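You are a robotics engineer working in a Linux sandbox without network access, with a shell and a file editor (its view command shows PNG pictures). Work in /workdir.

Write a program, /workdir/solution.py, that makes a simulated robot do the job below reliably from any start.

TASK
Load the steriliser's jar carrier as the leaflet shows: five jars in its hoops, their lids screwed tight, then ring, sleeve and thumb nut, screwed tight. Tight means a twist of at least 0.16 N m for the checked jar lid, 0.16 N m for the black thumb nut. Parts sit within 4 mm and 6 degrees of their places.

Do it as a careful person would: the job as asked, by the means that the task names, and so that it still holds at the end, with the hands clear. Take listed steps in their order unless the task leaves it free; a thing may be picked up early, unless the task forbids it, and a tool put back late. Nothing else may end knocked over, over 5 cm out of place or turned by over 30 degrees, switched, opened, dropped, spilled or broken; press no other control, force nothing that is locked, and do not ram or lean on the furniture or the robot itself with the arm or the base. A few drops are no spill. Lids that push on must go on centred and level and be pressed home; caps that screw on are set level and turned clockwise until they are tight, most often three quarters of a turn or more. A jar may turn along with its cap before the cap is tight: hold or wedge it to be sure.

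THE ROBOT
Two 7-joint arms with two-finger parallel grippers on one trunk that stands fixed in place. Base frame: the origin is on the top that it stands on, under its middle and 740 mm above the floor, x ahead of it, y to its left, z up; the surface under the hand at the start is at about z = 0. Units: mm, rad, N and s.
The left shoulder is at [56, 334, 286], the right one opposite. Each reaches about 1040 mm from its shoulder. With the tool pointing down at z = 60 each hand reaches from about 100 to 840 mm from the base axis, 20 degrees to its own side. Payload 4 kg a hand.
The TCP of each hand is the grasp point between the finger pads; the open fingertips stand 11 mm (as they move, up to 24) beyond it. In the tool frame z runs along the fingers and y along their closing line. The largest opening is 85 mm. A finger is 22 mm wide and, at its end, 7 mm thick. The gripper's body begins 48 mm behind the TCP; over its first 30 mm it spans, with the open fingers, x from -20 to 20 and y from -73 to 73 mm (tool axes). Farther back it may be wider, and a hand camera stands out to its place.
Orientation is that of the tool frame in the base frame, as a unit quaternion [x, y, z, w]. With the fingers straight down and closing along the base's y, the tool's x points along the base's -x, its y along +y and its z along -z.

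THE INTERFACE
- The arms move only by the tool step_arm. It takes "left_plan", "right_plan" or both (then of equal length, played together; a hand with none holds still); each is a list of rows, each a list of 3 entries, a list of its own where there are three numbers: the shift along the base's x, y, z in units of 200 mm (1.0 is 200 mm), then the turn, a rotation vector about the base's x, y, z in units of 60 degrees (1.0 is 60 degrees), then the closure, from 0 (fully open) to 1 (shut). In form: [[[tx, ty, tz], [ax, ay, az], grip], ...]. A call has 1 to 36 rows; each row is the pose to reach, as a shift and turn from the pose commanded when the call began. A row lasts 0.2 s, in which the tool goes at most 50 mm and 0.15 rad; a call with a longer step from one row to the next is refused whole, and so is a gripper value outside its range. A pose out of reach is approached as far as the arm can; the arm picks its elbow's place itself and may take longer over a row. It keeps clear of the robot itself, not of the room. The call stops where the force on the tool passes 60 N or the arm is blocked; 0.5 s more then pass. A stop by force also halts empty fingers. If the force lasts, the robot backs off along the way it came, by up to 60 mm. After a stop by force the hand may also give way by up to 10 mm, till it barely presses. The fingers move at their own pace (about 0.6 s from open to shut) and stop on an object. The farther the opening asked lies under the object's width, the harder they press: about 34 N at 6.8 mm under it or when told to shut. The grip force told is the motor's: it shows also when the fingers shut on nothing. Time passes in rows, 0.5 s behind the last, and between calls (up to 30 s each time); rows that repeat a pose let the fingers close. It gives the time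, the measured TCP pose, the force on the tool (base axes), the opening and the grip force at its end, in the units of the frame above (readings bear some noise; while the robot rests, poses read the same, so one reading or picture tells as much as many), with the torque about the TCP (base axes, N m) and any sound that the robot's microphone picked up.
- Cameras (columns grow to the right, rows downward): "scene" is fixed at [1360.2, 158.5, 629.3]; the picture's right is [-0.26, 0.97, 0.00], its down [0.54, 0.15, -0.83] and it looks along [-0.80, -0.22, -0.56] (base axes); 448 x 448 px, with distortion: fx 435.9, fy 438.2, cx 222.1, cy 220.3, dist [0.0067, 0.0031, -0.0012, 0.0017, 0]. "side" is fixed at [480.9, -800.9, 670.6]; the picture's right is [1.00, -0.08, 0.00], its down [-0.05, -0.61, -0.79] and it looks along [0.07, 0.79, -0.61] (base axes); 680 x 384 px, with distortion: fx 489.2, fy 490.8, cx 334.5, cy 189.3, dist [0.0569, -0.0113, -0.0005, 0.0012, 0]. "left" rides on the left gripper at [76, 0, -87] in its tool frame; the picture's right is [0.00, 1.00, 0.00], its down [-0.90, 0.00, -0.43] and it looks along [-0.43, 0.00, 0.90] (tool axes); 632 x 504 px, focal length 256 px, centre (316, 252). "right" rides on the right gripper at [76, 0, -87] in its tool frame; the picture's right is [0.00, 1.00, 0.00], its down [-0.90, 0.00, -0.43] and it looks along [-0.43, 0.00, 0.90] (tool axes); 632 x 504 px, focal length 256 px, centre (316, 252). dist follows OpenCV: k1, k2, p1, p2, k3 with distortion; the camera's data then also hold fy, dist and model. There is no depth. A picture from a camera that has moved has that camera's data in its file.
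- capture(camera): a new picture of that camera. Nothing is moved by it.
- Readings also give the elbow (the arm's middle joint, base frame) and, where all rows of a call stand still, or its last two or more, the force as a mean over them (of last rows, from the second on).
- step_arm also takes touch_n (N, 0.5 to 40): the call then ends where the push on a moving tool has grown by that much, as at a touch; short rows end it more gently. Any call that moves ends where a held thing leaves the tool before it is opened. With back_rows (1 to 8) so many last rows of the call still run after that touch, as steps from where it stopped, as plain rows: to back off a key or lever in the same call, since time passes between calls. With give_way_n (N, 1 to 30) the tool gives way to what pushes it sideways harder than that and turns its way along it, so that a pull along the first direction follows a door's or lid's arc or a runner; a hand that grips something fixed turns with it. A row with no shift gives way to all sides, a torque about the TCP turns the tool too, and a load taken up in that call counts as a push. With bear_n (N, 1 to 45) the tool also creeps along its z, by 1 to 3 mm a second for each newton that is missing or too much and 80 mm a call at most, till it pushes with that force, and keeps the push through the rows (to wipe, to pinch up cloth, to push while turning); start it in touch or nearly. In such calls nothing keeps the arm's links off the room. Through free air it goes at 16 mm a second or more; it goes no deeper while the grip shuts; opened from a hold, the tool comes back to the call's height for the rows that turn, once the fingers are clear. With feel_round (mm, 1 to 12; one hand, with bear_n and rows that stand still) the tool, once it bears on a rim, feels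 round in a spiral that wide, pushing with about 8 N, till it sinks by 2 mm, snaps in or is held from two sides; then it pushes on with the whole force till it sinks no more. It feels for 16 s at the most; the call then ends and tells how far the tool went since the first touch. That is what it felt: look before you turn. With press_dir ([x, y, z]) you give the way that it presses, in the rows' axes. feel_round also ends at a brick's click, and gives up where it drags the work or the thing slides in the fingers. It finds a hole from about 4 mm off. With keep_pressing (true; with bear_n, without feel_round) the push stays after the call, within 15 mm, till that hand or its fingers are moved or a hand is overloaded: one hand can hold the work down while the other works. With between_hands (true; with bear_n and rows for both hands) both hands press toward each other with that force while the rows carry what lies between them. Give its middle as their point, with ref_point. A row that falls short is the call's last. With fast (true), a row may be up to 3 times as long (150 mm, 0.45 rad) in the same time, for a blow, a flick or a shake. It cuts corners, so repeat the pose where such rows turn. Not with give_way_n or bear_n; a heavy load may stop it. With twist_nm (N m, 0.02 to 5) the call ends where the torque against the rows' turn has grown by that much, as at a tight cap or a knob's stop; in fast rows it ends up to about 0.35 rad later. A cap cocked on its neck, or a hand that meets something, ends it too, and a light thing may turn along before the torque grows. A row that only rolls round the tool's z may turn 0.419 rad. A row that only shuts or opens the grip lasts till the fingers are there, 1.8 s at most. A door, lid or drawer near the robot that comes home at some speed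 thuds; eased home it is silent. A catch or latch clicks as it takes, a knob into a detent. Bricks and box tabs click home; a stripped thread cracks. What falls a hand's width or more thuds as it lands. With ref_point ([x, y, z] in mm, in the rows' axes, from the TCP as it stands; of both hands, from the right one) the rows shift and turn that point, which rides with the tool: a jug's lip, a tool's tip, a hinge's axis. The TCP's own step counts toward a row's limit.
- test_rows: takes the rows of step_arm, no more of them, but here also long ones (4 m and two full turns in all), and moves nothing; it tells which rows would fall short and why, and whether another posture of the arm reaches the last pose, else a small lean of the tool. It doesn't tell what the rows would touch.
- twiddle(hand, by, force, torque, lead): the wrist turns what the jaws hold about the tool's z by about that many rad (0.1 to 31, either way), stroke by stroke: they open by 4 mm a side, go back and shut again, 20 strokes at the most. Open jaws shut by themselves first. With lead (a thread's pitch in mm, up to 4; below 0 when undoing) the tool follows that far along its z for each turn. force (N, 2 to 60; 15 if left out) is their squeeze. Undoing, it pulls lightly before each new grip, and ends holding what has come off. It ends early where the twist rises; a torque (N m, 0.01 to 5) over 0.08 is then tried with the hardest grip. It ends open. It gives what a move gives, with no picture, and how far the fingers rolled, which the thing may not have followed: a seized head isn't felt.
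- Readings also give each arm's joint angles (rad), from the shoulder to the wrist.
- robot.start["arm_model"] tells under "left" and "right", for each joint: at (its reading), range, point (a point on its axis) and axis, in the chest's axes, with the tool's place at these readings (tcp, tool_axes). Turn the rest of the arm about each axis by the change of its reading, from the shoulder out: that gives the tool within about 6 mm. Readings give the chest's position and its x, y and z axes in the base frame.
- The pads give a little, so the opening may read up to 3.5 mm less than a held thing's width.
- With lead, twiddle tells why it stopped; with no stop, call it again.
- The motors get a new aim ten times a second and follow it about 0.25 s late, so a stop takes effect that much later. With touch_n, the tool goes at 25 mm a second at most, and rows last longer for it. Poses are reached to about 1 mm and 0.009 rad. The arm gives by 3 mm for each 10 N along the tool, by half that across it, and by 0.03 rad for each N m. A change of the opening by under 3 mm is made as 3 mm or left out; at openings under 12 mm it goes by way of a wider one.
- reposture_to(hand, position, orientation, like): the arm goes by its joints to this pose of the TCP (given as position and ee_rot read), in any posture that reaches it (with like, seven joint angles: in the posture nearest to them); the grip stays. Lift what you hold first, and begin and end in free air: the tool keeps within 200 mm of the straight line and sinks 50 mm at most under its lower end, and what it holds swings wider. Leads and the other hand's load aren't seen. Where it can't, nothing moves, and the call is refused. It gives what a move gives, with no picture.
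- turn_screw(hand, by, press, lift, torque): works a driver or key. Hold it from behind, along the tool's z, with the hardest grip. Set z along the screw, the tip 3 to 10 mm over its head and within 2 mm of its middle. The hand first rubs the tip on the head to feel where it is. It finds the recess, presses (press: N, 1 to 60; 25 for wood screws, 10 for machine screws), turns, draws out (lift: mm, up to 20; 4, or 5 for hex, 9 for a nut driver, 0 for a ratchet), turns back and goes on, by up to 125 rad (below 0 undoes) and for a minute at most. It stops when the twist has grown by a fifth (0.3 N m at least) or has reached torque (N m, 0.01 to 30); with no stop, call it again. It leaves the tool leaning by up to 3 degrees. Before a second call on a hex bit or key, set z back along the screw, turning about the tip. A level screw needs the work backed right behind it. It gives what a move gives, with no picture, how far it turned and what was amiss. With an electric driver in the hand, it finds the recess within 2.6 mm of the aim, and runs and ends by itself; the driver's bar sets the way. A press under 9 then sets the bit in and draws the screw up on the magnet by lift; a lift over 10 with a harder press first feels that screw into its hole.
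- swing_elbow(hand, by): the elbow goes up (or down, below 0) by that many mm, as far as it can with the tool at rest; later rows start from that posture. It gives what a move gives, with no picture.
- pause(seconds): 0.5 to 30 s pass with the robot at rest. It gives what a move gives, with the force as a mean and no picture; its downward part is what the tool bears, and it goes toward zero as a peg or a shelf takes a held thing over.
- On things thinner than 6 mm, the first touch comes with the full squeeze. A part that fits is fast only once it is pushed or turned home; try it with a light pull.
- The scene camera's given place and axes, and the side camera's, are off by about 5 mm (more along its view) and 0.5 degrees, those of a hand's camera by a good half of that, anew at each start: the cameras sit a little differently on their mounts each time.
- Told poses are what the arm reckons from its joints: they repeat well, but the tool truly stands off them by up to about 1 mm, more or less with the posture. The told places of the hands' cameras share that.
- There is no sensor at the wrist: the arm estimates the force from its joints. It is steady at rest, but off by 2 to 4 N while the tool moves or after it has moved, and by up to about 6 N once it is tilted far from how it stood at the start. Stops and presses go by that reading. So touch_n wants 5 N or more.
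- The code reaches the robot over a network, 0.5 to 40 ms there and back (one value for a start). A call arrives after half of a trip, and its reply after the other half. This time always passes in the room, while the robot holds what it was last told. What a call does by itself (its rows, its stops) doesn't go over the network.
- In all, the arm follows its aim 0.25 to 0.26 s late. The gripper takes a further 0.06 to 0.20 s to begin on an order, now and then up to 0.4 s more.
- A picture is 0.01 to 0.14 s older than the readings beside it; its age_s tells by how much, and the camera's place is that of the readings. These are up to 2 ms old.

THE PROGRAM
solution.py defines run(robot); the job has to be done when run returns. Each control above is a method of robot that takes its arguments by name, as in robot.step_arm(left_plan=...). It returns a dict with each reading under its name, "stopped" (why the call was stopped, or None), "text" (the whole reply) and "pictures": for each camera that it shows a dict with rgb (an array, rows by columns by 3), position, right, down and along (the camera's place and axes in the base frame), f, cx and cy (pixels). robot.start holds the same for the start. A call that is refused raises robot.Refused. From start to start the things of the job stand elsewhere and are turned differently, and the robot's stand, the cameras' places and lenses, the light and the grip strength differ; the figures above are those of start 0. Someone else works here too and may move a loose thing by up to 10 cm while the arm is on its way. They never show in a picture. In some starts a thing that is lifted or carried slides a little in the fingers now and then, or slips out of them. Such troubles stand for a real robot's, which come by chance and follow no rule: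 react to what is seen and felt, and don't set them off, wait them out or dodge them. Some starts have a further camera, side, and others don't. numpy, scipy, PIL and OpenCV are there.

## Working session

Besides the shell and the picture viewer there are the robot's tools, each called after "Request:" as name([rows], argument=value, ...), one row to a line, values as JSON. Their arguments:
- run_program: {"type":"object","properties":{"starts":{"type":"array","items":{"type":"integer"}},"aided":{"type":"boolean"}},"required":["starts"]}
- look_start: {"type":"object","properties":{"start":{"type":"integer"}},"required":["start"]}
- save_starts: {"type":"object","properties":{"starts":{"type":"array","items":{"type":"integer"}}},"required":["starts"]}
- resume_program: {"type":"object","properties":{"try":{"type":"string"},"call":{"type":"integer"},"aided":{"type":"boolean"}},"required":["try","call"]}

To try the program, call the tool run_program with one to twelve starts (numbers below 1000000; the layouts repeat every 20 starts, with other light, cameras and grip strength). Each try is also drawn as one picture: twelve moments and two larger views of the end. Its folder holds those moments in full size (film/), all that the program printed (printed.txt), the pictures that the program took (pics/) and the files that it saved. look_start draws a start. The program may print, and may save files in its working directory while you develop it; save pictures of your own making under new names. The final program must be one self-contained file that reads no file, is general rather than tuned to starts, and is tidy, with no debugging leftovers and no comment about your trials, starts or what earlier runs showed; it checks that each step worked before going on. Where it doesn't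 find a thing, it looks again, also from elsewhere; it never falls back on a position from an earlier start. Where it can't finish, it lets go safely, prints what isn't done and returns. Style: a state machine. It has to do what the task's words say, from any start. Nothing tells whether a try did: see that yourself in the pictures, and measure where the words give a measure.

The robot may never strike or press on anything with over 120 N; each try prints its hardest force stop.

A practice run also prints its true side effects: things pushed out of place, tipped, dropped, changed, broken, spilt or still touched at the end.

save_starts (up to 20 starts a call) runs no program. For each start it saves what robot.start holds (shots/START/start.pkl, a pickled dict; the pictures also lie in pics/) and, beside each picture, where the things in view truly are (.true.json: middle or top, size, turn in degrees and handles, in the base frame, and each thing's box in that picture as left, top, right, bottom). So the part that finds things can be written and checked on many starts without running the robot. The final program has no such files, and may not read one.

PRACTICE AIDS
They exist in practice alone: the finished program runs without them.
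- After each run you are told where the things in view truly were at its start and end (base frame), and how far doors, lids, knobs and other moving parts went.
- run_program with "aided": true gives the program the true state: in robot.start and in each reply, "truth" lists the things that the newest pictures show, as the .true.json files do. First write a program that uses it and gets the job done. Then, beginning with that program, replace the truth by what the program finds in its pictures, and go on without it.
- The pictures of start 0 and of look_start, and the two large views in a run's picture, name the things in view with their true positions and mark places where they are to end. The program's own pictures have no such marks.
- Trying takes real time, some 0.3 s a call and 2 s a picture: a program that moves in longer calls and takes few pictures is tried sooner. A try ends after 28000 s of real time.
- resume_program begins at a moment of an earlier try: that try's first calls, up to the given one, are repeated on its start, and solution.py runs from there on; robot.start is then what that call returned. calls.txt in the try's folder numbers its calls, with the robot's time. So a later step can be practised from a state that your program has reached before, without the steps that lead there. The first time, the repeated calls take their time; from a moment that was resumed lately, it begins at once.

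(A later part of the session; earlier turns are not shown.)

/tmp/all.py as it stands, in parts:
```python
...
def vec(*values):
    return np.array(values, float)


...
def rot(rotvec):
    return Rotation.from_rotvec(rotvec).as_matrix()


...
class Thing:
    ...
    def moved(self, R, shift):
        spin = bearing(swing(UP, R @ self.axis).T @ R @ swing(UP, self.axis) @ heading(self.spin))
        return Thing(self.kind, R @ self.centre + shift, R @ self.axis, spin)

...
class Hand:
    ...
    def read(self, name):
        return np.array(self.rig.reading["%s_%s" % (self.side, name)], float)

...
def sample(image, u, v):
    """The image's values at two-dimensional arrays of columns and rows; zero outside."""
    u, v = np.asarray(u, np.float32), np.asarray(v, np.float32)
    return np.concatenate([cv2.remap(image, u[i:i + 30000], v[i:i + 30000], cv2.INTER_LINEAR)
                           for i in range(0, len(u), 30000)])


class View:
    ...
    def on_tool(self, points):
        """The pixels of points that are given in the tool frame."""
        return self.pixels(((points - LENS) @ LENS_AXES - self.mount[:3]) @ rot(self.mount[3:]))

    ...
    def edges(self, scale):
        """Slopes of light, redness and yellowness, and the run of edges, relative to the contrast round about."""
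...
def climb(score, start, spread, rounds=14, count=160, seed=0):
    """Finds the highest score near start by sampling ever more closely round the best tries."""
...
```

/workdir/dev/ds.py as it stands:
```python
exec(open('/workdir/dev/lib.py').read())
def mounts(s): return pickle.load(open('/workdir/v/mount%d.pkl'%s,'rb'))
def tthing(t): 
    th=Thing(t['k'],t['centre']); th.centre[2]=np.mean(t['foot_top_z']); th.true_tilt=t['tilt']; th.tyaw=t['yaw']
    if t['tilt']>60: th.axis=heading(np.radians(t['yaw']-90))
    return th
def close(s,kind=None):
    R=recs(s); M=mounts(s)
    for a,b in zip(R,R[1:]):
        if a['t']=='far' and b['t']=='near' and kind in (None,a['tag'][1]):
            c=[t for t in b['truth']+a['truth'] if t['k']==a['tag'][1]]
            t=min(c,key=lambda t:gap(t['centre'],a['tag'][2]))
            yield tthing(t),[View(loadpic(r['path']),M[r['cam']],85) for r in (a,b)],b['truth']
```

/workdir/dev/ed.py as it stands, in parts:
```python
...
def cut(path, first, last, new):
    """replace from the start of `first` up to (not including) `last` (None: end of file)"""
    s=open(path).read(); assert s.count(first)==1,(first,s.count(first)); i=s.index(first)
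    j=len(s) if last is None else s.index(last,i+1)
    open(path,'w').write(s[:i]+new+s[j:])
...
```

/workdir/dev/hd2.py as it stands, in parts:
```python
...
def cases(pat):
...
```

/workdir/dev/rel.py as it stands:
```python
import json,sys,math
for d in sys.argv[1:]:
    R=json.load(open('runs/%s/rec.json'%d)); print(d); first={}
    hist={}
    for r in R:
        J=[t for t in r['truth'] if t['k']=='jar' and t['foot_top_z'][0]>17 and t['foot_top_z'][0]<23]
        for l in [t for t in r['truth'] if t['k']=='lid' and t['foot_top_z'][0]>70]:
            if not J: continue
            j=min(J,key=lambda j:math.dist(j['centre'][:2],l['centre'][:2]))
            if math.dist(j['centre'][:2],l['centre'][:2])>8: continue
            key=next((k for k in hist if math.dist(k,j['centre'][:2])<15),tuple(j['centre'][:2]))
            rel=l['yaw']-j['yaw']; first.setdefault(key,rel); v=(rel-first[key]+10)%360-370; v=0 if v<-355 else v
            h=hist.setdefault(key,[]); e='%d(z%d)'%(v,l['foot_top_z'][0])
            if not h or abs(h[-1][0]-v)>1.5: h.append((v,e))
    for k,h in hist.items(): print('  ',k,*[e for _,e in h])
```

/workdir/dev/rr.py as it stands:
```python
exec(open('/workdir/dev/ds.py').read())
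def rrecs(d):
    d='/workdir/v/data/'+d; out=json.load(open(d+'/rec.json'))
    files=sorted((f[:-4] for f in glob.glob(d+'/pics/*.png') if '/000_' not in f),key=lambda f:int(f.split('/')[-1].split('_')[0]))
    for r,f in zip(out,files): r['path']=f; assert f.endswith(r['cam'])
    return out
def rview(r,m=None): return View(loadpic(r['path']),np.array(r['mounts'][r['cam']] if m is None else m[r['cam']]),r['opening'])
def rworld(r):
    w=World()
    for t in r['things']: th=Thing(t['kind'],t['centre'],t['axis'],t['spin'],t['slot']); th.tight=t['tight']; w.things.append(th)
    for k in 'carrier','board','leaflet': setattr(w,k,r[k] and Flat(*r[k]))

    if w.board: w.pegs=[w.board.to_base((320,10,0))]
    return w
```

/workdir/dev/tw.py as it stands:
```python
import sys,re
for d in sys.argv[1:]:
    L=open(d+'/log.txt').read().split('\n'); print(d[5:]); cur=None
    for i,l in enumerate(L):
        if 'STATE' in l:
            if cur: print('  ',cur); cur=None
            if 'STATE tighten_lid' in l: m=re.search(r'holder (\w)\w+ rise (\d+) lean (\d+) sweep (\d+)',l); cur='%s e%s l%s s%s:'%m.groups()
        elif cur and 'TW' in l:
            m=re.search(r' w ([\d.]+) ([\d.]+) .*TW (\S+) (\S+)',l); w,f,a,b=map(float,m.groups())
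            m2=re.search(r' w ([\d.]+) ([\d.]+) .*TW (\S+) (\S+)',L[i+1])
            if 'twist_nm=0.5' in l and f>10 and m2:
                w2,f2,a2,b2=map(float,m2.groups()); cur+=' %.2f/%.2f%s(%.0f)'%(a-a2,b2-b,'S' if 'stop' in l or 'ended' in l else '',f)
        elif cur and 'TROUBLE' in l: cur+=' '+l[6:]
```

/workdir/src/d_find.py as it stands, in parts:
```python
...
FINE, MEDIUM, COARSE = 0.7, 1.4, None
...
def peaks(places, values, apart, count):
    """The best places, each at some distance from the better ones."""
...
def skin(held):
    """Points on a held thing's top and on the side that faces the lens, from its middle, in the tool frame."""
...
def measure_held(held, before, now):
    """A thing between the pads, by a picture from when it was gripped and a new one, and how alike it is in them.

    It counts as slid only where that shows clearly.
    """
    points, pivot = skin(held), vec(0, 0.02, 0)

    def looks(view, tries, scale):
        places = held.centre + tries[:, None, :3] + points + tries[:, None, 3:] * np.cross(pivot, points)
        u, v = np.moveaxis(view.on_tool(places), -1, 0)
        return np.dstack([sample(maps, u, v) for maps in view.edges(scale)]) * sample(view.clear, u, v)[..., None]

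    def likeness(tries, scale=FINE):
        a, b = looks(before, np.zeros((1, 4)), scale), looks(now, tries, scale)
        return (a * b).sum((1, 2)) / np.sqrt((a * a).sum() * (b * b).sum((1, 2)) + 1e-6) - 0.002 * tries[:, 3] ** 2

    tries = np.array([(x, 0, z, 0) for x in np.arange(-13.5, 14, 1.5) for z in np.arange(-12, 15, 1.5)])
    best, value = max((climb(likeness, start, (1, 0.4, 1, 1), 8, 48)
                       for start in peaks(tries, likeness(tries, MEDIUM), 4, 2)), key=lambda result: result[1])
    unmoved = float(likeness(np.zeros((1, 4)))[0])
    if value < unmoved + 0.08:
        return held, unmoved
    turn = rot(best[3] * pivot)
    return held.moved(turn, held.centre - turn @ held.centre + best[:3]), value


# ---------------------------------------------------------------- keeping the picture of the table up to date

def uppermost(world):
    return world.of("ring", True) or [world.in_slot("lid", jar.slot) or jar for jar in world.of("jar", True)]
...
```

```bash
cd /workdir; cat dev/tr.sh; cat dev/mk.sh; cat dev/ed.py; W=170 dev/tr.sh 029_start81 feel_round 8 14; echo ----; W=170 dev/tr.sh 029_start90 feel_round 8 10
```

```text
#!/bin/bash
# tr.sh run_dir regex before after [nth]
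f=/workdir/runs/$1/log.txt; grep -v "match_holes\|measure_fitted\|capture" $f > /tmp/f.txt; n=$(grep -n -E "$2" /tmp/f.txt | sed -n "${5:-1}p" | cut -d: -f1); echo "== $1"
sed -n "$((n-$3)),$((n+$4))p" /tmp/f.txt | sed 's/the force on the tool changed by.*/touch/; s/  */ /g; s/stopped in row/S/; s/twist_nm/tw/; s/touch_n/tn/; s/step //; s/; the commanded.*//' | cut -d' ' -f3- | cut -c1-${W:-170}
#!/bin/bash
cd /workdir; cat src/*.py dev/log.py $@ > solution.py; python3 -m pyflakes solution.py 2>/dev/null | head; python3 -c "import ast;ast.parse(open('/workdir/solution.py').read())"; wc -l solution.py
def sub(path, old, new, count=1):
    s=open(path).read()
    assert s.count(old)>=1, (path, old)
    assert count!=1 or s.count(old)==1, (path, old, s.count(old))
    open(path,'w').write(s.replace(old,new))
def cut(path, first, last, new):
    """replace from the start of `first` up to (not including) `last` (None: end of file)"""
    s=open(path).read(); assert s.count(first)==1,(first,s.count(first)); i=s.index(first)
    j=len(s) if last is None else s.index(last,i+1)
    open(path,'w').write(s[:i]+new+s[j:])
A,B,C,D,E,F=('/workdir/src/%s.py'%n for n in('a_geom','b_world','c_view','d_find','e_plan','f_job'))
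== 029_start81
#171 r t346 [365.9 -84.1 34.9] yaw -165 tilt 0.2 Fz -0.2 Tz -0.03 w 64.8 0.0 tn=10 
#172 r t348 [365.8 -84.2 34.9] yaw -165 tilt 0.2 Fz -0.1 Tz -0.01 w 52.4 27.1 tw=2 
STATE carry 
#174 r t350 [412.3 -4.9 120.8] yaw -120 tilt 0.1 Fz -0.1 Tz -0.06 w 52.4 27.5 
STATE insert 
measure_held lid at (412.3, -5.0, 103.1), tilted 0 deg v0.64 d[0.0 0.0 0.0] err[0.3 0.0 -0.4] tilt0
#176 r t351 [412.4 -5.2 121.3] yaw -120 tilt 0.1 Fz 0.0 Tz -0.05 w 52.4 27.5 
#177 r t353 [411.8 -4.9 106.0] yaw -120 tilt 0.2 Fz -2.3 Tz -0.2 w 52.4 27.6 tn=6 S 5 (right hand): touch
#178 r t370 [413.4 -1.3 99.5] yaw -119 tilt 0.3 Fz 9.0 Tz -0.04 w 52.0 26.5 bear_n=8 feel_round=4 the right tool went since the first touch: [0.7, 1.8, -3.3]
#179 r t371 [412.8 -1.2 98.5] yaw -119 tilt 0.3 Fz -3.1 Tz -0.2 w 51.6 25.4 tn=6 S 2 (right hand): touch
STATE screw_lid 
#180 r t372 [411.5 -0.3 99.3] yaw -119 tilt 0.3 Fz -0.5 Tz -0.04 w 60.8 0.0 tw=2 
#181 r t373 [411.2 -3.2 103.7] yaw -119 tilt 0.3 Fz -1.0 Tz -0.22 w 60.8 0.0 tw=2 
#182 r t374 [411.5 -4.3 103.4] yaw -119 tilt 0.3 Fz -0.7 Tz -0.15 w 60.8 0.0 
#183 r t375 [411.6 -4.2 103.7] yaw -119 tilt 0.3 Fz -0.4 Tz -0.14 w 51.6 27.8 tw=2 
#184 r t376 [411.8 -4.1 103.6] yaw -119 tilt 0.3 Fz 5.2 Tz -0.14 w 51.6 27.1 tw=2 
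#185 r t378 [410.9 -3.2 102.8] yaw 172 tilt 0.4 Fz 3.3 Tz -0.07 w 51.6 28.4 tw=0.6 
#186 r t380 [410.7 -3.4 102.8] yaw 172 tilt 0.4 Fz -0.4 Tz -0.1 w 60.8 0.0 tw=2 
#187 r t380 [410.7 -3.4 102.9] yaw 172 tilt 0.3 Fz -0.4 Tz -0.11 w 60.8 0.0 tw=2 
#188 r t382 [411.5 -3.8 101.8] yaw -119 tilt 0.2 Fz 0.4 Tz -0.04 w 60.8 0.0 
#189 r t383 [411.5 -4.0 103.0] yaw -119 tilt 0.2 Fz 1.0 Tz -0.07 w 52.0 27.4 tw=2 
#190 r t384 [411.6 -3.8 102.9] yaw -119 tilt 0.2 Fz 7.1 Tz -0.08 w 52.0 27.4 tw=2 
#191 r t386 [411.1 -2.2 102.1] yaw 172 tilt 0.5 Fz 5.6 Tz -0.1 w 52.0 27.2 tw=0.6 
----
== 029_start90
#215 r t353 [615.5 -98.3 33.9] yaw 135 tilt 0.3 Fz -0.7 Tz 0.16 w 66.0 0.0 tn=10 
#216 r t355 [615.8 -98.6 34.3] yaw 135 tilt 0.2 Fz -0.2 Tz 0.16 w 52.4 23.6 tw=2 
STATE carry 
#218 r t358 [475.3 -75.3 121.2] yaw 135 tilt 0.2 Fz 0.1 Tz 0.12 w 52.4 23.8 
STATE insert 
measure_held lid at (475.2, -75.1, 104.1), tilted 0 deg v0.78 d[0.0 0.0 0.0] err[0.2 -0.1 0.1] tilt0
#220 r t359 [475.1 -75.2 120.7] yaw 135 tilt 0.1 Fz 0.2 Tz 0.12 w 52.4 24.1 
#221 r t360 [475.5 -74.8 106.8] yaw 135 tilt 0.2 Fz 0.0 Tz 0.02 w 52.4 24.0 tn=6 S 5 (right hand): touch
#222 r t377 [474.3 -78.3 99.7] yaw 136 tilt 1.0 Fz 7.3 Tz 0.04 w 52.4 23.5 bear_n=8 feel_round=4 the right tool went since the first touch: [-1.2, -3.0, -5.0]
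#223 r t378 [476.3 -79.4 92.6] yaw 136 tilt 1.0 Fz 10.4 Tz 0.17 w 52.4 23.1 tn=6 
#224 r t379 [476.2 -82.3 115.2] yaw 136 tilt 1.1 Fz -3.4 Tz 0.01 w 52.0 22.5 tw=2 
TROUBLE insert the lid does not go down in its place 
STATE recover 
#225 r t382 [619.5 -100.9 79.8] yaw 136 tilt 0.2 Fz 38.2 Tz 0.1 w 52.4 23.8 Fxy [-11.4 -7.9]
#226 paus r t383 [619.7 -100.9 79.8] yaw 136 tilt 0.1 Fz 34.1 Tz 0.13 w 52.4 24.2 seconds=1.0 Fxy [-6.6 -4.2]
#227 r t384 [620.5 -100.6 80.3] yaw 136 tilt 0.6 Fz 5.1 Tz 0.14 w 52.0 20.1 stops so far: 1, the hardest at 72 N S 3 (right hand): the force on the tool passed its limit 
#228 r t387 [480.8 -189.3 65.8] yaw 136 tilt 2.1 Fz 16.9 Tz 0.05 w 71.5 18.1 Fxy [9.3 3.1] stops so far: 1, the hardest at 72 N
#229 paus r t389 [479.0 -190.7 62.3] yaw 136 tilt 1.6 Fz 16.5 Tz 0.12 w 74.4 16.8 seconds=1.0 Fxy [7.9 1.7] stops so far: 1, the hardest at 72 N
STATE survey 
```

```bash
cd /workdir; python3 dev/rel.py 029_start82 029_start83 029_start85 029_start86 029_start87 029_start88 029_start89 029_start91 2>&1 | cut -c1-200; python3 dev/tw.py runs/029_start8[2356789] runs/029_start91 2>&1 | cut -c1-220 | tail -50
```

```text
029_start82
   (430.0, -47.0) 0(z98) -190(z78) -216(z78)
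   (476.0, 17.0) 0(z99) -194(z78) -216(z78)
   (549.0, -5.0) 0(z100) -170(z78) -216(z78)
   (478.0, -110.0) 0(z97) -193(z78) -215(z78)
   (550.0, -84.0) 0(z100) -193(z78) -214(z78)
029_start83
   (443.0, -5.0) 0(z98) -191(z78) -216(z78)
   (511.0, -42.0) 0(z99) -191(z78) -216(z78)
   (456.0, 71.0) 0(z99) -188(z78) -215(z78)
   (533.0, 82.0) 0(z98) -192(z78) -215(z78)
   (567.0, 12.0) 0(z99) -190(z78) -215(z78)
029_start85
   (372.0, -78.0) 0(z98) -180(z78) -215(z78)
   (442.0, -113.0) 0(z98) -194(z78) -215(z78)
   (385.0, 0.0) 0(z98) -195(z78) -216(z78)
   (497.0, -56.0) 0(z99) -196(z78) -216(z78)
   (462.0, 13.0) 0(z99) -195(z78) -214(z78)
029_start86
   (419.0, -130.0) 0(z98) -191(z78) -216(z78)
   (464.0, -194.0) 0(z99) -192(z78) -216(z78)
   (464.0, -67.0) 0(z99) -192(z78) -216(z78)
   (537.0, -92.0) 0(z98) -192(z78) -217(z78)
   (538.0, -169.0) 0(z96) -172(z78) -216(z78)
029_start87
   (405.0, -40.0) 0(z98) -197(z78) -215(z78)
   (474.0, -75.0) 0(z98) -197(z78) -215(z78)
   (493.0, 48.0) 0(z99) -194(z78) -215(z78)
   (416.0, 36.0) 0(z99) -191(z78) -216(z78)
   (529.0, -21.0) 0(z98) -192(z78) -216(z78)
029_start88
   (405.0, -40.0) 0(z97) -194(z78) -215(z78)
   (475.0, -75.0) 0(z97) -195(z78) -215(z78)
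   (529.0, -20.0) 0(z97) -196(z78) -218(z78)
   (417.0, 38.0) 0(z99) -198(z78) -218(z78)
   (492.0, 50.0) 0(z99) -195(z78) -218(z78)
029_start89
   (415.0, 11.0) 0(z99) -193(z78) -217(z78)
   (431.0, -65.0) 0(z97) -189(z78) -215(z78)
   (483.0, 50.0) 0(z99) -192(z78) -217(z78)
   (541.0, -2.0) 0(z100) -189(z78) -217(z78)
   (507.0, -74.0) 0(z98) -159(z78) -217(z78)
029_start91
   (404.0, -39.0) 0(z99) -194(z78) -215(z78)
   (474.0, -75.0) 0(z98) -190(z78) -216(z78)
   (493.0, 50.0) 0(z98) -191(z78) -217(z78)
   (416.0, 36.0) 0(z99) -190(z78) -216(z78)
   (528.0, -19.0) 0(z97) -193(z78) -215(z78)
029_start82
   l e50 l10 s5: 0.24/0.10(27) 0.25/0.35(27) 0.19/0.24(28) -0.08/-0.10S(26) 0.01/0.04S(26)
   l e14 l0 s17: -0.14/-0.16S(26) -0.10/-0.02S(28)
   l e14 l0 s17: 0.28/0.42(27) 0.49/0.10(28)
   r e14 l0 s17: 0.13/0.20(26) 0.02/0.02S(27) -0.18/-0.29S(26)
   r e14 l0 s17: 0.39/0.43(28) -0.16/-0.16S(25)
029_start83
   r e14 l0 s17: 0.42/0.60(27) -0.11/-0.03S(28)
   r e14 l0 s17: -0.16/-0.26S(28) -0.16/-0.06S(29)
   l e14 l0 s17: -0.08/-0.40S(28) -0.11/-0.09S(25)
   r e45 l10 s7: 0.22/0.25(29) 0.33/0.22(28) 0.22/0.18(28)
   r e14 l0 s17: 0.33/0.39(28) -0.20/-0.17S(28)
029_start85
   l e14 l0 s17: -0.14/-0.20S(39) -0.22/-0.29S(38)
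   r e14 l0 s17: -0.14/-0.20S(39) -0.29/-0.37S(38)
   l e30 l0 s12: 0.24/0.29(38) 0.06/0.04S(38)
   l e35 l0 s9: 0.27/0.32(38) 0.00/-0.08S(36)
   r e14 l0 s17: -0.13/-0.12S(37) -0.05/-0.04S(39)
029_start86
   r e25 l0 s17: 0.09/0.11(35) -0.05/-0.02S(32) -0.17/-0.09S(28)
   l e14 l0 s17: -0.11/-0.16S(35) -0.11/-0.17S(27)
   r e14 l0 s17: -0.18/-0.25S(35) -0.16/0.02S(26)
   l e14 l0 s17: -0.10/-0.16S(27) -0.17/-0.11S(27)
   l e40 l0 s6: 0.21/0.18(31) 0.29/0.29(32) 0.01/0.00S(26)
029_start87
   r e14 l0 s17: -0.04/-0.03S(36) -0.12/-0.08S(36)
   l e50 l10 s5: 0.14/0.11(35) 0.29/0.24(35) 0.02/0.05S(33) -0.24/-0.19S(35) 0.43/0.48(34)
   l e14 l0 s17: -0.03/-0.01S(36) -0.24/-0.22S(35)
   r e14 l0 s17: -0.07/-0.09S(35) -0.08/-0.02S(35)
   l e30 l0 s12: -0.03/-0.03S(35) -0.19/-0.23S(35)
029_start88
   l e14 l0 s17: 0.22/0.21(28) 0.24/0.25(28)
   r e14 l0 s17: -0.03/-0.07S(26) -0.05/-0.13S(25)
   l e50 l10 s5: 0.16/0.31(29) 0.18/0.20(22) 0.33/0.17(25) 0.04/0.09S(27)
   l e30 l0 s12: -0.13/-0.17S(28) -0.05/-0.26S(23)
   r e14 l0 s17: -0.08/-0.09S(23) -0.24/-0.07S(29)
029_start89
   r e40 l0 s6: 0.19/0.08(22) 0.36/0.32(22) 0.42/0.21(21) -0.09/-0.05S(21)
   l e14 l0 s17: 0.28/0.53(19) -0.16/-0.16S(24)
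   r e30 l0 s12: 0.28/0.06(23) 0.35/0.28(19) -0.24/-0.22S(17)
   r e14 l0 s17: 0.09/0.11(23) 0.30/0.21(23) -0.05/-0.02S(21)
   l e14 l0 s17: 0.45/0.26(24) 0.35/0.37(20)
029_start91
   l e14 l0 s17: -0.09/-0.05S(16) 0.32/0.44(18)
   r e14 l0 s17: 0.21/0.19(21) -0.28/-0.28S(17)
   r e40 l0 s6: 0.23/0.14(20) 0.36/0.24(16) 0.35/0.21(16)
   l e30 l0 s12: 0.28/0.14(17) 0.17/0.18(21) -0.18/-0.22S(19) -0.13/-0.17S(18)
   r e14 l0 s17: -0.07/-0.11S(17) 0.35/0.49(20)
```

```bash
cd /workdir; W=170 dev/tr.sh 029_start81 "TROUBLE" 10 8; echo; W=170 dev/tr.sh 029_start84 "TROUBLE|feel_round" 8 14; echo; W=150 dev/tr.sh 029_start80 "TROUBLE" 8 30
```

```text
== 029_start81
#10 repo r t36 [470.0 -89.9 319.9] yaw 100 tilt 0.3 Fz -0.5 Tz -0.07 w 85.2 0.0 
#12 repo r t40 [299.4 -500.0 409.9] yaw 34 tilt 0.1 Fz -0.9 Tz -0.03 w 85.2 0.0 DQ 0.12 
#13 repo l t47 [430.2 260.2 320.0] yaw 170 tilt 7.8 Fz 0.4 Tz 0.03 w 85.2 0.1 
#15 repo l t56 [620.0 260.6 320.3] yaw -40 tilt 11.8 Fz -1.7 Tz -0.05 w 85.2 0.1 
#17 repo l t60 [494.1 138.7 389.7] yaw -104 tilt 2.8 Fz -0.9 Tz -0.06 w 85.2 0.0 
#18 repo l t62 [550.8 101.7 390.1] yaw -112 tilt 22.6 Fz -0.7 Tz -0.06 w 85.2 0.1 
#19 repo l t64 [560.1 90.0 319.6] yaw -90 tilt 0.2 Fz -0.1 Tz 0.02 w 85.2 0.0 
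#21 repo l t78 [519.1 54.8 215.2] yaw 31 tilt 0.2 Fz -0.5 Tz -0.01 w 85.2 0.0 
#23 repo l t85 [527.9 69.4 215.0] yaw 151 tilt 0.2 Fz -0.9 Tz 0.06 w 85.2 0.0 
#25 repo l t91 [536.0 115.1 215.1] yaw -89 tilt 0.2 Fz -1.2 Tz -0.06 w 85.2 0.1 
TROUBLE survey the carrier is no longer where it was 
STATE recover 
STATE survey 
#27 repo l t93 [498.6 83.4 239.9] yaw -80 tilt 0.1 Fz -0.3 Tz 0.13 w 85.2 0.0 
#29 l t94 [581.6 98.2 240.1] yaw -80 tilt 0.4 Fz -2.0 Tz -0.02 w 85.2 0.0 
#31 repo l t100 [428.8 283.3 319.9] yaw -177 tilt 8.1 Fz -1.9 Tz 0.06 w 85.2 0.1 
#33 repo l t107 [611.2 264.3 320.0] yaw -46 tilt 11.9 Fz -1.0 Tz -0.03 w 85.2 0.0 
#35 repo l t109 [565.4 80.0 320.0] yaw -93 tilt 0.1 Fz -1.1 Tz -0.19 w 85.2 0.0 
#37 repo l t113 [299.6 499.7 409.9] yaw -34 tilt 0.2 Fz -0.8 Tz 0.05 w 85.2 0.0 DQ 0.13 

== 029_start84
#200 r t321 [615.8 -97.9 34.4] yaw 75 tilt 0.2 Fz 0.3 Tz 0.12 w 66.4 0.2 tn=10 
#201 r t322 [615.7 -97.9 34.2] yaw 75 tilt 0.0 Fz 0.4 Tz 0.15 w 52.5 27.9 tw=2 
STATE carry 
#203 r t325 [474.5 -72.5 121.1] yaw 135 tilt 0.1 Fz -2.1 Tz 0.07 w 52.5 27.3 
STATE insert 
measure_held lid at (474.3, -72.3, 104.1), tilted 0 deg v0.80 d[0.0 0.0 0.0] err[-0.7 0.7 0.1] tilt0
#205 r t326 [474.6 -72.6 121.3] yaw 135 tilt 0.1 Fz -2.1 Tz 0.06 w 52.5 27.7 
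#206 r t328 [474.8 -72.5 106.5] yaw 135 tilt 0.1 Fz -1.5 Tz 0.06 w 52.5 27.9 tn=6 S 5 (right hand): touch
#207 r t341 [473.8 -78.5 101.8] yaw 135 tilt 1.7 Fz 0.5 Tz 0.09 w 52.5 27.2 bear_n=8 feel_round=4 the right tool went since the first touch: [-1.1, -5.9, -3.6] S 3 (right
#208 r t342 [473.2 -77.4 101.0] yaw 135 tilt 1.8 Fz -1.7 Tz 0.04 w 52.5 27.9 tn=6 S 2 (right hand): touch
STATE screw_lid 
#209 r t343 [474.3 -74.5 100.5] yaw 135 tilt 1.1 Fz 1.2 Tz 0.14 w 52.5 27.6 tw=2 
#210 r t345 [475.1 -73.3 100.5] yaw 67 tilt 0.3 Fz 2.3 Tz 0.12 w 52.5 27.2 tw=0.6 
#211 r t346 [475.2 -73.3 99.4] yaw 66 tilt 0.2 Fz -1.4 Tz 0.12 w 60.3 0.0 tw=2 
#212 r t347 [475.2 -73.3 102.9] yaw 66 tilt 0.2 Fz -2.2 Tz 0.13 w 60.3 0.0 tw=2 
#213 r t348 [475.6 -74.1 102.9] yaw 135 tilt 0.3 Fz -1.3 Tz 0.09 w 60.3 0.1 
#214 r t350 [474.9 -73.7 103.1] yaw 135 tilt 0.3 Fz -1.4 Tz 0.08 w 51.6 27.6 tw=2 
#215 r t350 [474.8 -73.7 103.0] yaw 135 tilt 0.3 Fz 4.3 Tz 0.05 w 51.6 27.1 tw=2 
#216 r t353 [474.7 -73.7 102.1] yaw 67 tilt 0.4 Fz 8.9 Tz 0.02 w 51.6 27.3 tw=0.6 
#217 r t354 [474.6 -73.7 102.1] yaw 67 tilt 0.4 Fz 0.7 Tz 0.04 w 60.9 0.0 tw=2 
#218 r t355 [474.8 -73.4 102.1] yaw 67 tilt 0.5 Fz 0.5 Tz 0.02 w 60.9 0.0 tw=2 
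#219 r t356 [475.2 -73.4 101.9] yaw 135 tilt 0.2 Fz -1.6 Tz 0.07 w 60.9 0.1 
#220 r t358 [475.0 -73.7 102.2] yaw 135 tilt 0.3 Fz 1.3 Tz 0.07 w 51.9 27.7 tw=2 

== 029_start80
search_parts jar at (357.5, -237.5, 45.0), tilted 0 deg v0.71 err[-0.5 -0.5 0.0] tilt0
#132 r t235 [356.6 -236.9 124.7] yaw -180 tilt 0.0 Fz 1.9 Tz 0.01 w 75.7 0.1 
search_parts jar at (357.4, -237.5, 45.0), tilted 0 deg v0.69 err[-0.6 -0.5 0.0] tilt0
#134 r t236 [356.9 -237.4 95.9] yaw -180 tilt 0.2 Fz 0.4 Tz -0.11 w 75.7 0.0 
#135 r t238 [357.4 -237.6 70.3] yaw -180 tilt 0.1 Fz 1.6 Tz -0.03 w 75.7 0.1 tn=10 
#136 r t240 [357.6 -237.4 70.2] yaw -180 tilt 0.1 Fz 1.5 Tz -0.02 w 53.4 40.7 tw=2 
STATE carry 
#138 r t241 [449.8 -142.7 115.2] yaw 146 tilt 0.2 Fz -0.8 Tz -0.12 w 47.2 5.7 S 7 (right hand): the held thing left the tool
TROUBLE carry the right hand did not get where it was sent (S 7 (right hand): the held thing left the tool
STATE recover 
STATE survey 
#139 repo r t243 [424.8 -101.2 239.7] yaw -180 tilt 0.1 Fz -4.1 Tz -0.17 w 47.2 5.7 
#141 r t244 [424.0 -185.4 239.6] yaw 180 tilt 0.4 Fz -1.3 Tz -0.23 w 47.2 5.6 
#143 repo r t246 [476.8 -363.3 319.4] yaw 158 tilt 7.8 Fz -2.1 Tz -0.06 w 47.2 5.3 
#145 repo r t253 [564.9 -249.2 319.3] yaw 43 tilt 9.9 Fz -2.5 Tz -0.11 w 47.2 5.3 
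#147 repo r t255 [506.8 -81.9 319.3] yaw 88 tilt 0.3 Fz -0.6 Tz -0.02 w 47.2 5.7 
#149 repo r t259 [299.5 -500.1 409.2] yaw 35 tilt 0.1 Fz -0.7 Tz -0.13 w 47.2 5.5 DQ 0.16 
#150 repo l t265 [419.4 298.0 319.8] yaw 178 tilt 7.9 Fz -1.1 Tz 0.01 w 85.0 0.0 
#152 repo l t273 [675.1 244.0 319.7] yaw -37 tilt 11.8 Fz -2.8 Tz 0.03 w 85.0 0.1 
#154 repo l t277 [571.1 131.6 319.6] yaw -112 tilt 0.1 Fz -1.4 Tz 0.13 w 85.0 0.0 
#156 repo l t282 [497.7 -43.7 214.5] yaw -100 tilt 0.3 Fz -0.9 Tz 0.09 w 85.0 0.1 
#158 l t283 [414.6 -28.6 214.6] yaw -100 tilt 0.0 Fz -0.7 Tz 0.08 w 85.0 0.0 
search_parts ring at (566.3, 195.4, 23.0), tilted 0 deg v0.51 
search_parts no jar
search_parts lid at (685.6, 76.9, 17.2), tilted 0 deg v0.55 | lid at (787.0, 315.6, 5.2), tilted 0 deg v0.48 | lid at (554.6, -159.7, 17.2), tilted 0 
search_parts nut at (704.7, 252.4, 6.7), tilted 20 deg v0.44 
search_parts sleeve at (865.1, 88.9, 20.0), tilted 0 deg v0.40 
STATE choose 
STATE survey 
#160 repo l t305 [428.7 317.0 319.9] yaw -173 tilt 7.7 Fz -1.9 Tz 0.15 w 85.0 0.0 
#162 repo l t314 [597.5 232.3 320.0] yaw -19 tilt 12.2 Fz -0.2 Tz -0.01 w 85.0 0.0 
#164 repo l t317 [605.8 91.6 319.6] yaw -99 tilt 0.2 Fz -1.6 Tz 0.0 w 85.0 0.0 
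#166 repo l t321 [300.1 499.8 410.4] yaw -34 tilt 0.3 Fz 0.6 Tz 0.07 w 85.0 0.0 
#167 repo r t326 [489.8 -351.8 319.6] yaw 161 tilt 7.8 Fz -1.6 Tz -0.15 w 47.2 5.2 
#169 repo r t333 [635.5 -223.1 319.1] yaw 50 tilt 9.7 Fz -1.6 Tz -0.17 w 47.2 5.1 
#171 repo r t336 [525.1 -39.0 319.5] yaw 115 tilt 0.2 Fz -1.8 Tz -0.02 w 47.2 5.1 
#173 repo r t340 [500.8 21.1 214.5] yaw 100 tilt 0.0 Fz 0.0 Tz -0.17 w 47.2 5.5 
#175 r t341 [417.2 6.1 214.8] yaw 100 tilt 0.2 Fz -2.3 Tz -0.06 w 47.2 5.1 
search_parts ring at (566.5, 195.5, 23.0), tilted 0 deg v0.55 
```

```bash
cd /workdir; grep -n "measure_held\|TROUBLE\|feel_round" runs/029_start84/log.txt | cut -c1-200; W=170 dev/tr.sh 029_start84 "measure_held lid.*d\[-?[1-9]|measure_held lid.*d\[[-0-9.]* [-0-9.]* -?[1-9]" 6 12; cat dev/hd2.py
```

```text
130:  153   measure_held jar at (417.0, 37.7, 92.6), tilted 0 deg v0.33 d[0.0 0.0 0.0] err[-0.0 0.7 0.1] tilt0
173:  182   measure_held jar at (405.4, -38.9, 92.7), tilted 0 deg v0.41 d[0.0 0.0 0.0] err[0.4 1.1 0.2] tilt0
216:  215   measure_held jar at (493.2, 49.9, 92.8), tilted 1 deg v0.44 d[-0.1 -0.1 0.9] err[1.2 0.9 0.3] tilt0
259:  250   measure_held jar at (474.4, -74.7, 92.6), tilted 0 deg v0.49 d[0.0 0.0 0.0] err[0.4 0.3 0.1] tilt0
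321:  317   measure_held jar at (529.6, -18.5, 93.9), tilted 0 deg v0.46 d[0.0 0.0 0.0] err[0.6 0.5 -0.1] tilt0
369:  358   measure_held lid at (405.4, -37.8, 103.0), tilted 0 deg v0.66 d[0.0 0.0 0.0] err[0.4 1.2 0.5] tilt0
438:  492   measure_held lid at (474.3, -72.3, 104.1), tilted 0 deg v0.80 d[0.0 0.0 0.0] err[-0.7 0.7 0.1] tilt0
447:  543    #207 step r t341 [473.8 -78.5 101.8] yaw 135 tilt 1.7 Fz 0.5 Tz 0.09 w 52.5 27.2 bear_n=8 feel_round=4     the right tool went since the first touch: [-1.1, -5.9, -3.6] stopped in row 3 (
515:  671   measure_held lid at (418.6, 37.2, 103.5), tilted 0 deg v0.76 d[0.0 0.0 0.0] err[-1.4 1.2 0.0] tilt0
519:  738    #254 step r t419 [416.7 37.3 101.6] yaw 166 tilt 0.8 Fz 4.8 Tz 0.12 w 51.3 25.6 bear_n=8 feel_round=4     the right tool went since the first touch: [-0.7, -0.8, -1.0]
607:  871   measure_held lid at (493.1, 46.1, 100.2), tilted 4 deg v0.55 d[-2.6 0.4 3.6] err[0.1 -2.9 -3.8] tilt7
819: 1012   measure_held lid at (529.8, -19.0, 104.2), tilted 0 deg v0.78 d[0.0 0.0 0.0] err[-1.2 -0.0 0.2] tilt0
== 029_start84
#297 l t475 [680.7 308.0 48.4] yaw -105 tilt 0.3 Fz 1.4 Tz -0.04 w 66.4 0.1 
#298 l t477 [680.6 307.9 22.0] yaw -105 tilt 0.3 Fz 2.2 Tz -0.08 w 66.4 0.1 tn=10 
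#299 l t479 [680.5 307.8 22.5] yaw -105 tilt 0.1 Fz 0.5 Tz -0.12 w 52.5 27.5 tw=2 
STATE carry 
#301 l t483 [493.3 48.5 121.0] yaw -105 tilt 0.1 Fz 0.0 Tz -0.17 w 52.5 27.7 
STATE insert 
measure_held lid at (493.1, 46.1, 100.2), tilted 4 deg v0.55 d[-2.6 0.4 3.6] err[0.1 -2.9 -3.8] tilt7
#303 l t484 [494.3 53.1 122.0] yaw -105 tilt 4.3 Fz -1.4 Tz -0.05 w 52.5 27.5 
#304 l t485 [494.5 52.4 104.9] yaw -105 tilt 4.3 Fz 1.0 Tz 0.05 w 52.5 27.5 tn=6 S 5 (left hand): touch
#305 l t486 [494.5 52.5 104.8] yaw -105 tilt 4.3 Fz 0.6 Tz 0.06 w 63.2 0.2 tw=2 
#306 l t487 [495.9 57.1 155.7] yaw -105 tilt 4.2 Fz -0.6 Tz -0.12 w 63.2 0.1 tw=2 
STATE inspect 
#307 repo l t489 [496.7 57.5 215.6] yaw -105 tilt 4.2 Fz 1.4 Tz -0.18 w 63.2 0.1 
#308 repo l t490 [415.4 -11.1 215.3] yaw -120 tilt 0.1 Fz 1.6 Tz 0.0 w 63.2 0.1 
#310 l t491 [488.4 -52.6 214.1] yaw -120 tilt 0.4 Fz -0.2 Tz -0.17 w 63.2 0.1 
STATE choose 
STATE survey 
#312 repo l t497 [452.0 258.2 319.6] yaw -177 tilt 7.9 Fz 1.4 Tz -0.17 w 63.2 0.1 
#314 repo l t503 [635.9 285.0 320.2] yaw -51 tilt 12.2 Fz 0.4 Tz 0.14 w 63.2 0.1 
exec(open('/workdir/dev/rr.py').read())
np.set_printoptions(precision=1,suppress=True,linewidth=200)
def T_(c): return Thing(c['kind'],c['centre'],c['axis'],c['spin'])
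def cases(pat):
    for d in sorted(os.path.basename(d) for d in glob.glob('/workdir/v/data/0*') if pat in d):
        R=rrecs(d); ref=None
        for i,r in enumerate(R):
            if r['state']=='fetch' and r.get('held'): ref=r
            if r['state']=='insert' and r.get('held') and R[i-1]['state']!='insert':
                held=T_(ref['held']); out=[]
                for x in ref,r:
                    Rm=np.array(x['R']); c=held.moved(Rm,np.array(x['pose'])); T=[t for t in x['truth'] if t['k']==held.kind]
                    t=min(T,key=lambda t:norm(vec(*t['centre'])-c.centre)) if T else None
                    out.append((None,None) if t is None else ((vec(*t['centre'][:2],np.mean(t['foot_top_z']))-c.centre)@Rm,t['tilt']))
                yield d,i,held,ref,r,out
if __name__=='__main__':
    tiles=[]
    for d,i,held,ref,r,((e0,t0),(e1,t1)) in cases(sys.argv[1]):
        a,b=rview(ref),rview(r); f,v=measure_held(held,a,b); m=f.centre-held.centre
        if e1 is None or e0 is None: continue
        if norm(m)>0 or norm(e1-e0)>2.2 or v<0.35 or t1>3:
            print(d[-2:],i,held.kind,'at grip',e0,t0,'slide',e1-e0,t1,'meas',m,'%.0f deg v%.2f'%(np.degrees(angle_between(f.axis,held.axis)),v))
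            tiles.append(np.vstack([cv2.resize(x.rgb[200:420,200:432].astype(np.uint8),None,fx=1.3,fy=1.3) for x in (a,b)]))
    cv2.imwrite('/workdir/v/a.png',np.hstack(tiles[:6])[...,::-1])
```

```bash
cd /workdir; sed -n 447p runs/029_start84/log.txt | cut -c150-400; time python3 dev/hd2.py 029; cat dev/rr.py
```

```text
st touch: [-1.1, -5.9, -3.6] stopped in row 3 (right hand): it sank and bears again, or is held from two sides
80 17 jar at grip [0.3 1.2 0. ] 0 slide [ 0.1 -0.5 -0.7] 0 meas [0. 0. 0.] 0 deg v0.30
80 23 jar at grip [ 0.   0.9 -0. ] 0 slide [ 0.5 -0.9  6.2] 1 meas [ 0.5 -0.2  5.7] 1 deg v0.37
81 52 jar at grip [-0.7 -0.1 -0. ] 0 slide [-0.1 -0.1  0.2] 0 meas [0. 0. 0.] 0 deg v0.33
82 103 nut at grip [-0.5 -0.2  0. ] 0 slide [ 0.5  0.5 -0. ] 0 meas [0. 0. 0.] 0 deg v0.31
83 17 jar at grip [-1.  -0.2 -0. ] 0 slide [-0.4  0.1  0.1] 0 meas [0. 0. 0.] 0 deg v0.31
83 125 nut at grip [-0.5 -0.  -0. ] 0 slide [ 0.5 -0.2  0.1] 0 meas [0. 0. 0.] 0 deg v0.21
84 17 jar at grip [-0.7 -0.1 -0. ] 0 slide [ 0.1 -0.   0.1] 0 meas [0. 0. 0.] 0 deg v0.33
84 29 jar at grip [-1.5 -0.2  0. ] 0 slide [-0.1  0.2  1.2] 0 meas [-0.1 -0.1  0.9] 1 deg v0.44
84 69 lid at grip [-0.1 -0.5 -0.2] 0 slide [ 0.3  0.1 -0. ] 7 meas [-2.6  0.4  3.6] 4 deg v0.55
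85 125 nut at grip [ 0.6 -0.5  0. ] 0 slide [ 0.5  0.7 -0.2] 0 meas [0. 0. 0.] 0 deg v0.25
86 95 ring at grip [-0.5 -0.6  0. ] 0 slide [-0.9 -0.6 -0.2] 0 meas [-0.7  0.2  0. ] 0 deg v0.67
86 107 nut at grip [ 0.  -0.2 -0. ] 0 slide [ 0.1  0.3 -0.2] 0 meas [0. 0. 0.] 0 deg v0.29
87 115 nut at grip [-0.1  0.2 -0. ] 0 slide [ 0.5  0.7 -0.7] 0 meas [0. 0. 0.] 0 deg v0.29
88 17 jar at grip [-0.6 -0.3 -0. ] 0 slide [ 0.3 -0.4 -0.2] 0 meas [0. 0. 0.] 0 deg v0.33
88 129 nut at grip [-0.   0.5  0. ] 0 slide [ 0.1 -0.9  0.1] 0 meas [0. 0. 0.] 0 deg v0.21
89 42 jar at grip [-0.3  0.  -0. ] 0 slide [ 0.3  0.1 -0.1] 0 meas [0. 0. 0.] 0 deg v0.27
90 17 jar at grip [-0.4  0.2  0. ] 0 slide [ 0.2 -0.5 -0.2] 0 meas [0. 0. 0.] 0 deg v0.34
91 17 jar at grip [-1.7 -0.5  0. ] 0 slide [0.2 1.3 0.1] 0 meas [0. 0. 0.] 0 deg v0.29
exec(open('/workdir/dev/ds.py').read())
def rrecs(d):
    d='/workdir/v/data/'+d; out=json.load(open(d+'/rec.json'))
    files=sorted((f[:-4] for f in glob.glob(d+'/pics/*.png') if '/000_' not in f),key=lambda f:int(f.split('/')[-1].split('_')[0]))
    for r,f in zip(out,files): r['path']=f; assert f.endswith(r['cam'])
    return out
def rview(r,m=None): return View(loadpic(r['path']),np.array(r['mounts'][r['cam']] if m is None else m[r['cam']]),r['opening'])
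def rworld(r):
    w=World()
    for t in r['things']: th=Thing(t['kind'],t['centre'],t['axis'],t['spin'],t['slot']); th.tight=t['tight']; w.things.append(th)
    for k in 'carrier','board','leaflet': setattr(w,k,r[k] and Flat(*r[k]))

    if w.board: w.pegs=[w.board.to_base((320,10,0))]
    return w
real	0m37.150s
user	0m35.184s
sys	0m1.921s
```

```bash
cd /workdir; cat > /tmp/v84.py <<'E'
exec(open('/workdir/dev/hd2.py').read().split("if __name__")[0])
for d,i,held,ref,r,out in cases('029_start84'):
    if i==69:
        a,b=rview(ref),rview(r); print(held,held.centre,held.axis,out)
        tiles=[cv2.resize(x.rgb[220:420,190:442].astype(np.uint8),None,fx=3,fy=3,interpolation=cv2.INTER_CUBIC) for x in (a,b)]
        cv2.imwrite('/workdir/v/a.png',np.hstack(tiles)[...,::-1])
E
python3 /tmp/v84.py
```

```text
lid at (0.2, 0.0, 17.2), tilted 180 deg [ 0.2  0.  17.2] [-0. -0. -1.] [(array([-0.1, -0.5, -0.2]), 0), (array([ 0.2, -0.4, -0.3]), 7)]
```

View /workdir/v/a.png

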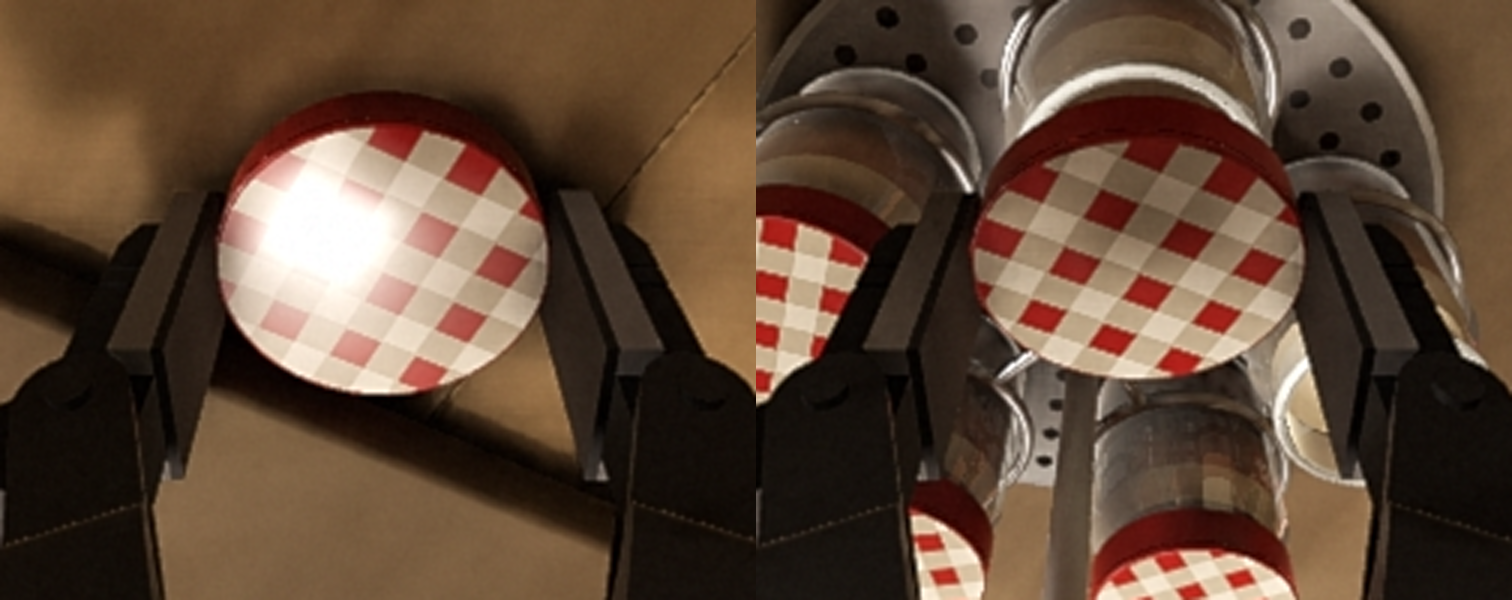

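```bash
cd /workdir; cat > /tmp/e.py <<'E'
exec(open('/workdir/dev/ed.py').read())
cut(D,'''    points, pivot = skin(held), vec(0, 0.02, 0)
''','''

# ---------------------------------------------------------------- keeping''','''    points, pivot = skin(held), vec(0, 0.02, 0)

    def looks(view, tries, scale):
        turns = Rotation.from_rotvec(tries[:, 3:] * pivot).as_matrix()
        u, v = np.moveaxis(view.on_tool(held.centre + tries[:, None, :3] + points @ turns.transpose(0, 2, 1)), -1, 0)
        return np.dstack([sample(maps, u, v) for maps in view.edges(scale)]) * sample(view.clear, u, v)[..., None]

    def likeness(tries, scale=FINE):
        a, b = looks(before, np.zeros((1, 4)), scale), looks(now, tries, scale)
        return (a * b).sum((1, 2)) / np.sqrt((a * a).sum() * (b * b).sum((1, 2)) + 1e-6) - 0.002 * np.abs(tries[:, 3])

    tries = [(x, 0, z, 0) for x in np.arange(-13.5, 14, 1.5) for z in np.arange(-12, 15, 1.5)]
    tries = np.array(tries + [(x, 0, z, turn) for x in (-3, -1.5, 0, 1.5, 3) for z in (-3, -1.5, 0, 1.5, 3)
                              for turn in (-12, -9, -6, -3, 3, 6, 9, 12)])
    starts = peaks(tries[:, [0, 2, 3]], likeness(tries, MEDIUM), 4, 3)
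    best, value = max((climb(likeness, (x, 0, z, turn), (1, 0.4, 1, 1.5), 8, 48) for x, z, turn in starts),
                      key=lambda result: result[1])
    unmoved = float(likeness(np.zeros((1, 4)))[0])
    if value < unmoved + 0.08:
        return held, unmoved
    turn = rot(best[3] * pivot)
    return held.moved(turn, held.centre - turn @ held.centre + best[:3]), value
''')
E
python3 /tmp/e.py; dev/mk.sh; time python3 dev/hd2.py 029 | grep -v "meas \[0. 0. 0.\]"; python3 dev/hd2.py 028 | grep -v "meas \[0. 0. 0.\].*v0.[23]"
```

```text
2376 solution.py
80 23 jar at grip [ 0.   0.9 -0. ] 0 slide [ 0.5 -0.9  6.2] 1 meas [ 0.5 -0.3  5.7] 1 deg v0.37
84 29 jar at grip [-1.5 -0.2  0. ] 0 slide [-0.1  0.2  1.2] 0 meas [-0.1 -0.1  0.9] 1 deg v0.44
84 69 lid at grip [-0.1 -0.5 -0.2] 0 slide [ 0.3  0.1 -0. ] 7 meas [-0.4  0.1  0.7] 7 deg v0.60
86 95 ring at grip [-0.5 -0.6  0. ] 0 slide [-0.9 -0.6 -0.2] 0 meas [-0.7  0.2  0.1] 0 deg v0.67
real	0m59.128s
user	0m54.577s
sys	0m4.715s
Traceback (most recent call last):
  File "/workdir/dev/hd2.py", line 24, in <module>
    cv2.imwrite('/workdir/v/a.png',np.hstack(tiles[:6])[...,::-1])
                                   ~~~~~~~~~^^^^^^^^^^^
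ValueError: need at least one array to concatenate
```

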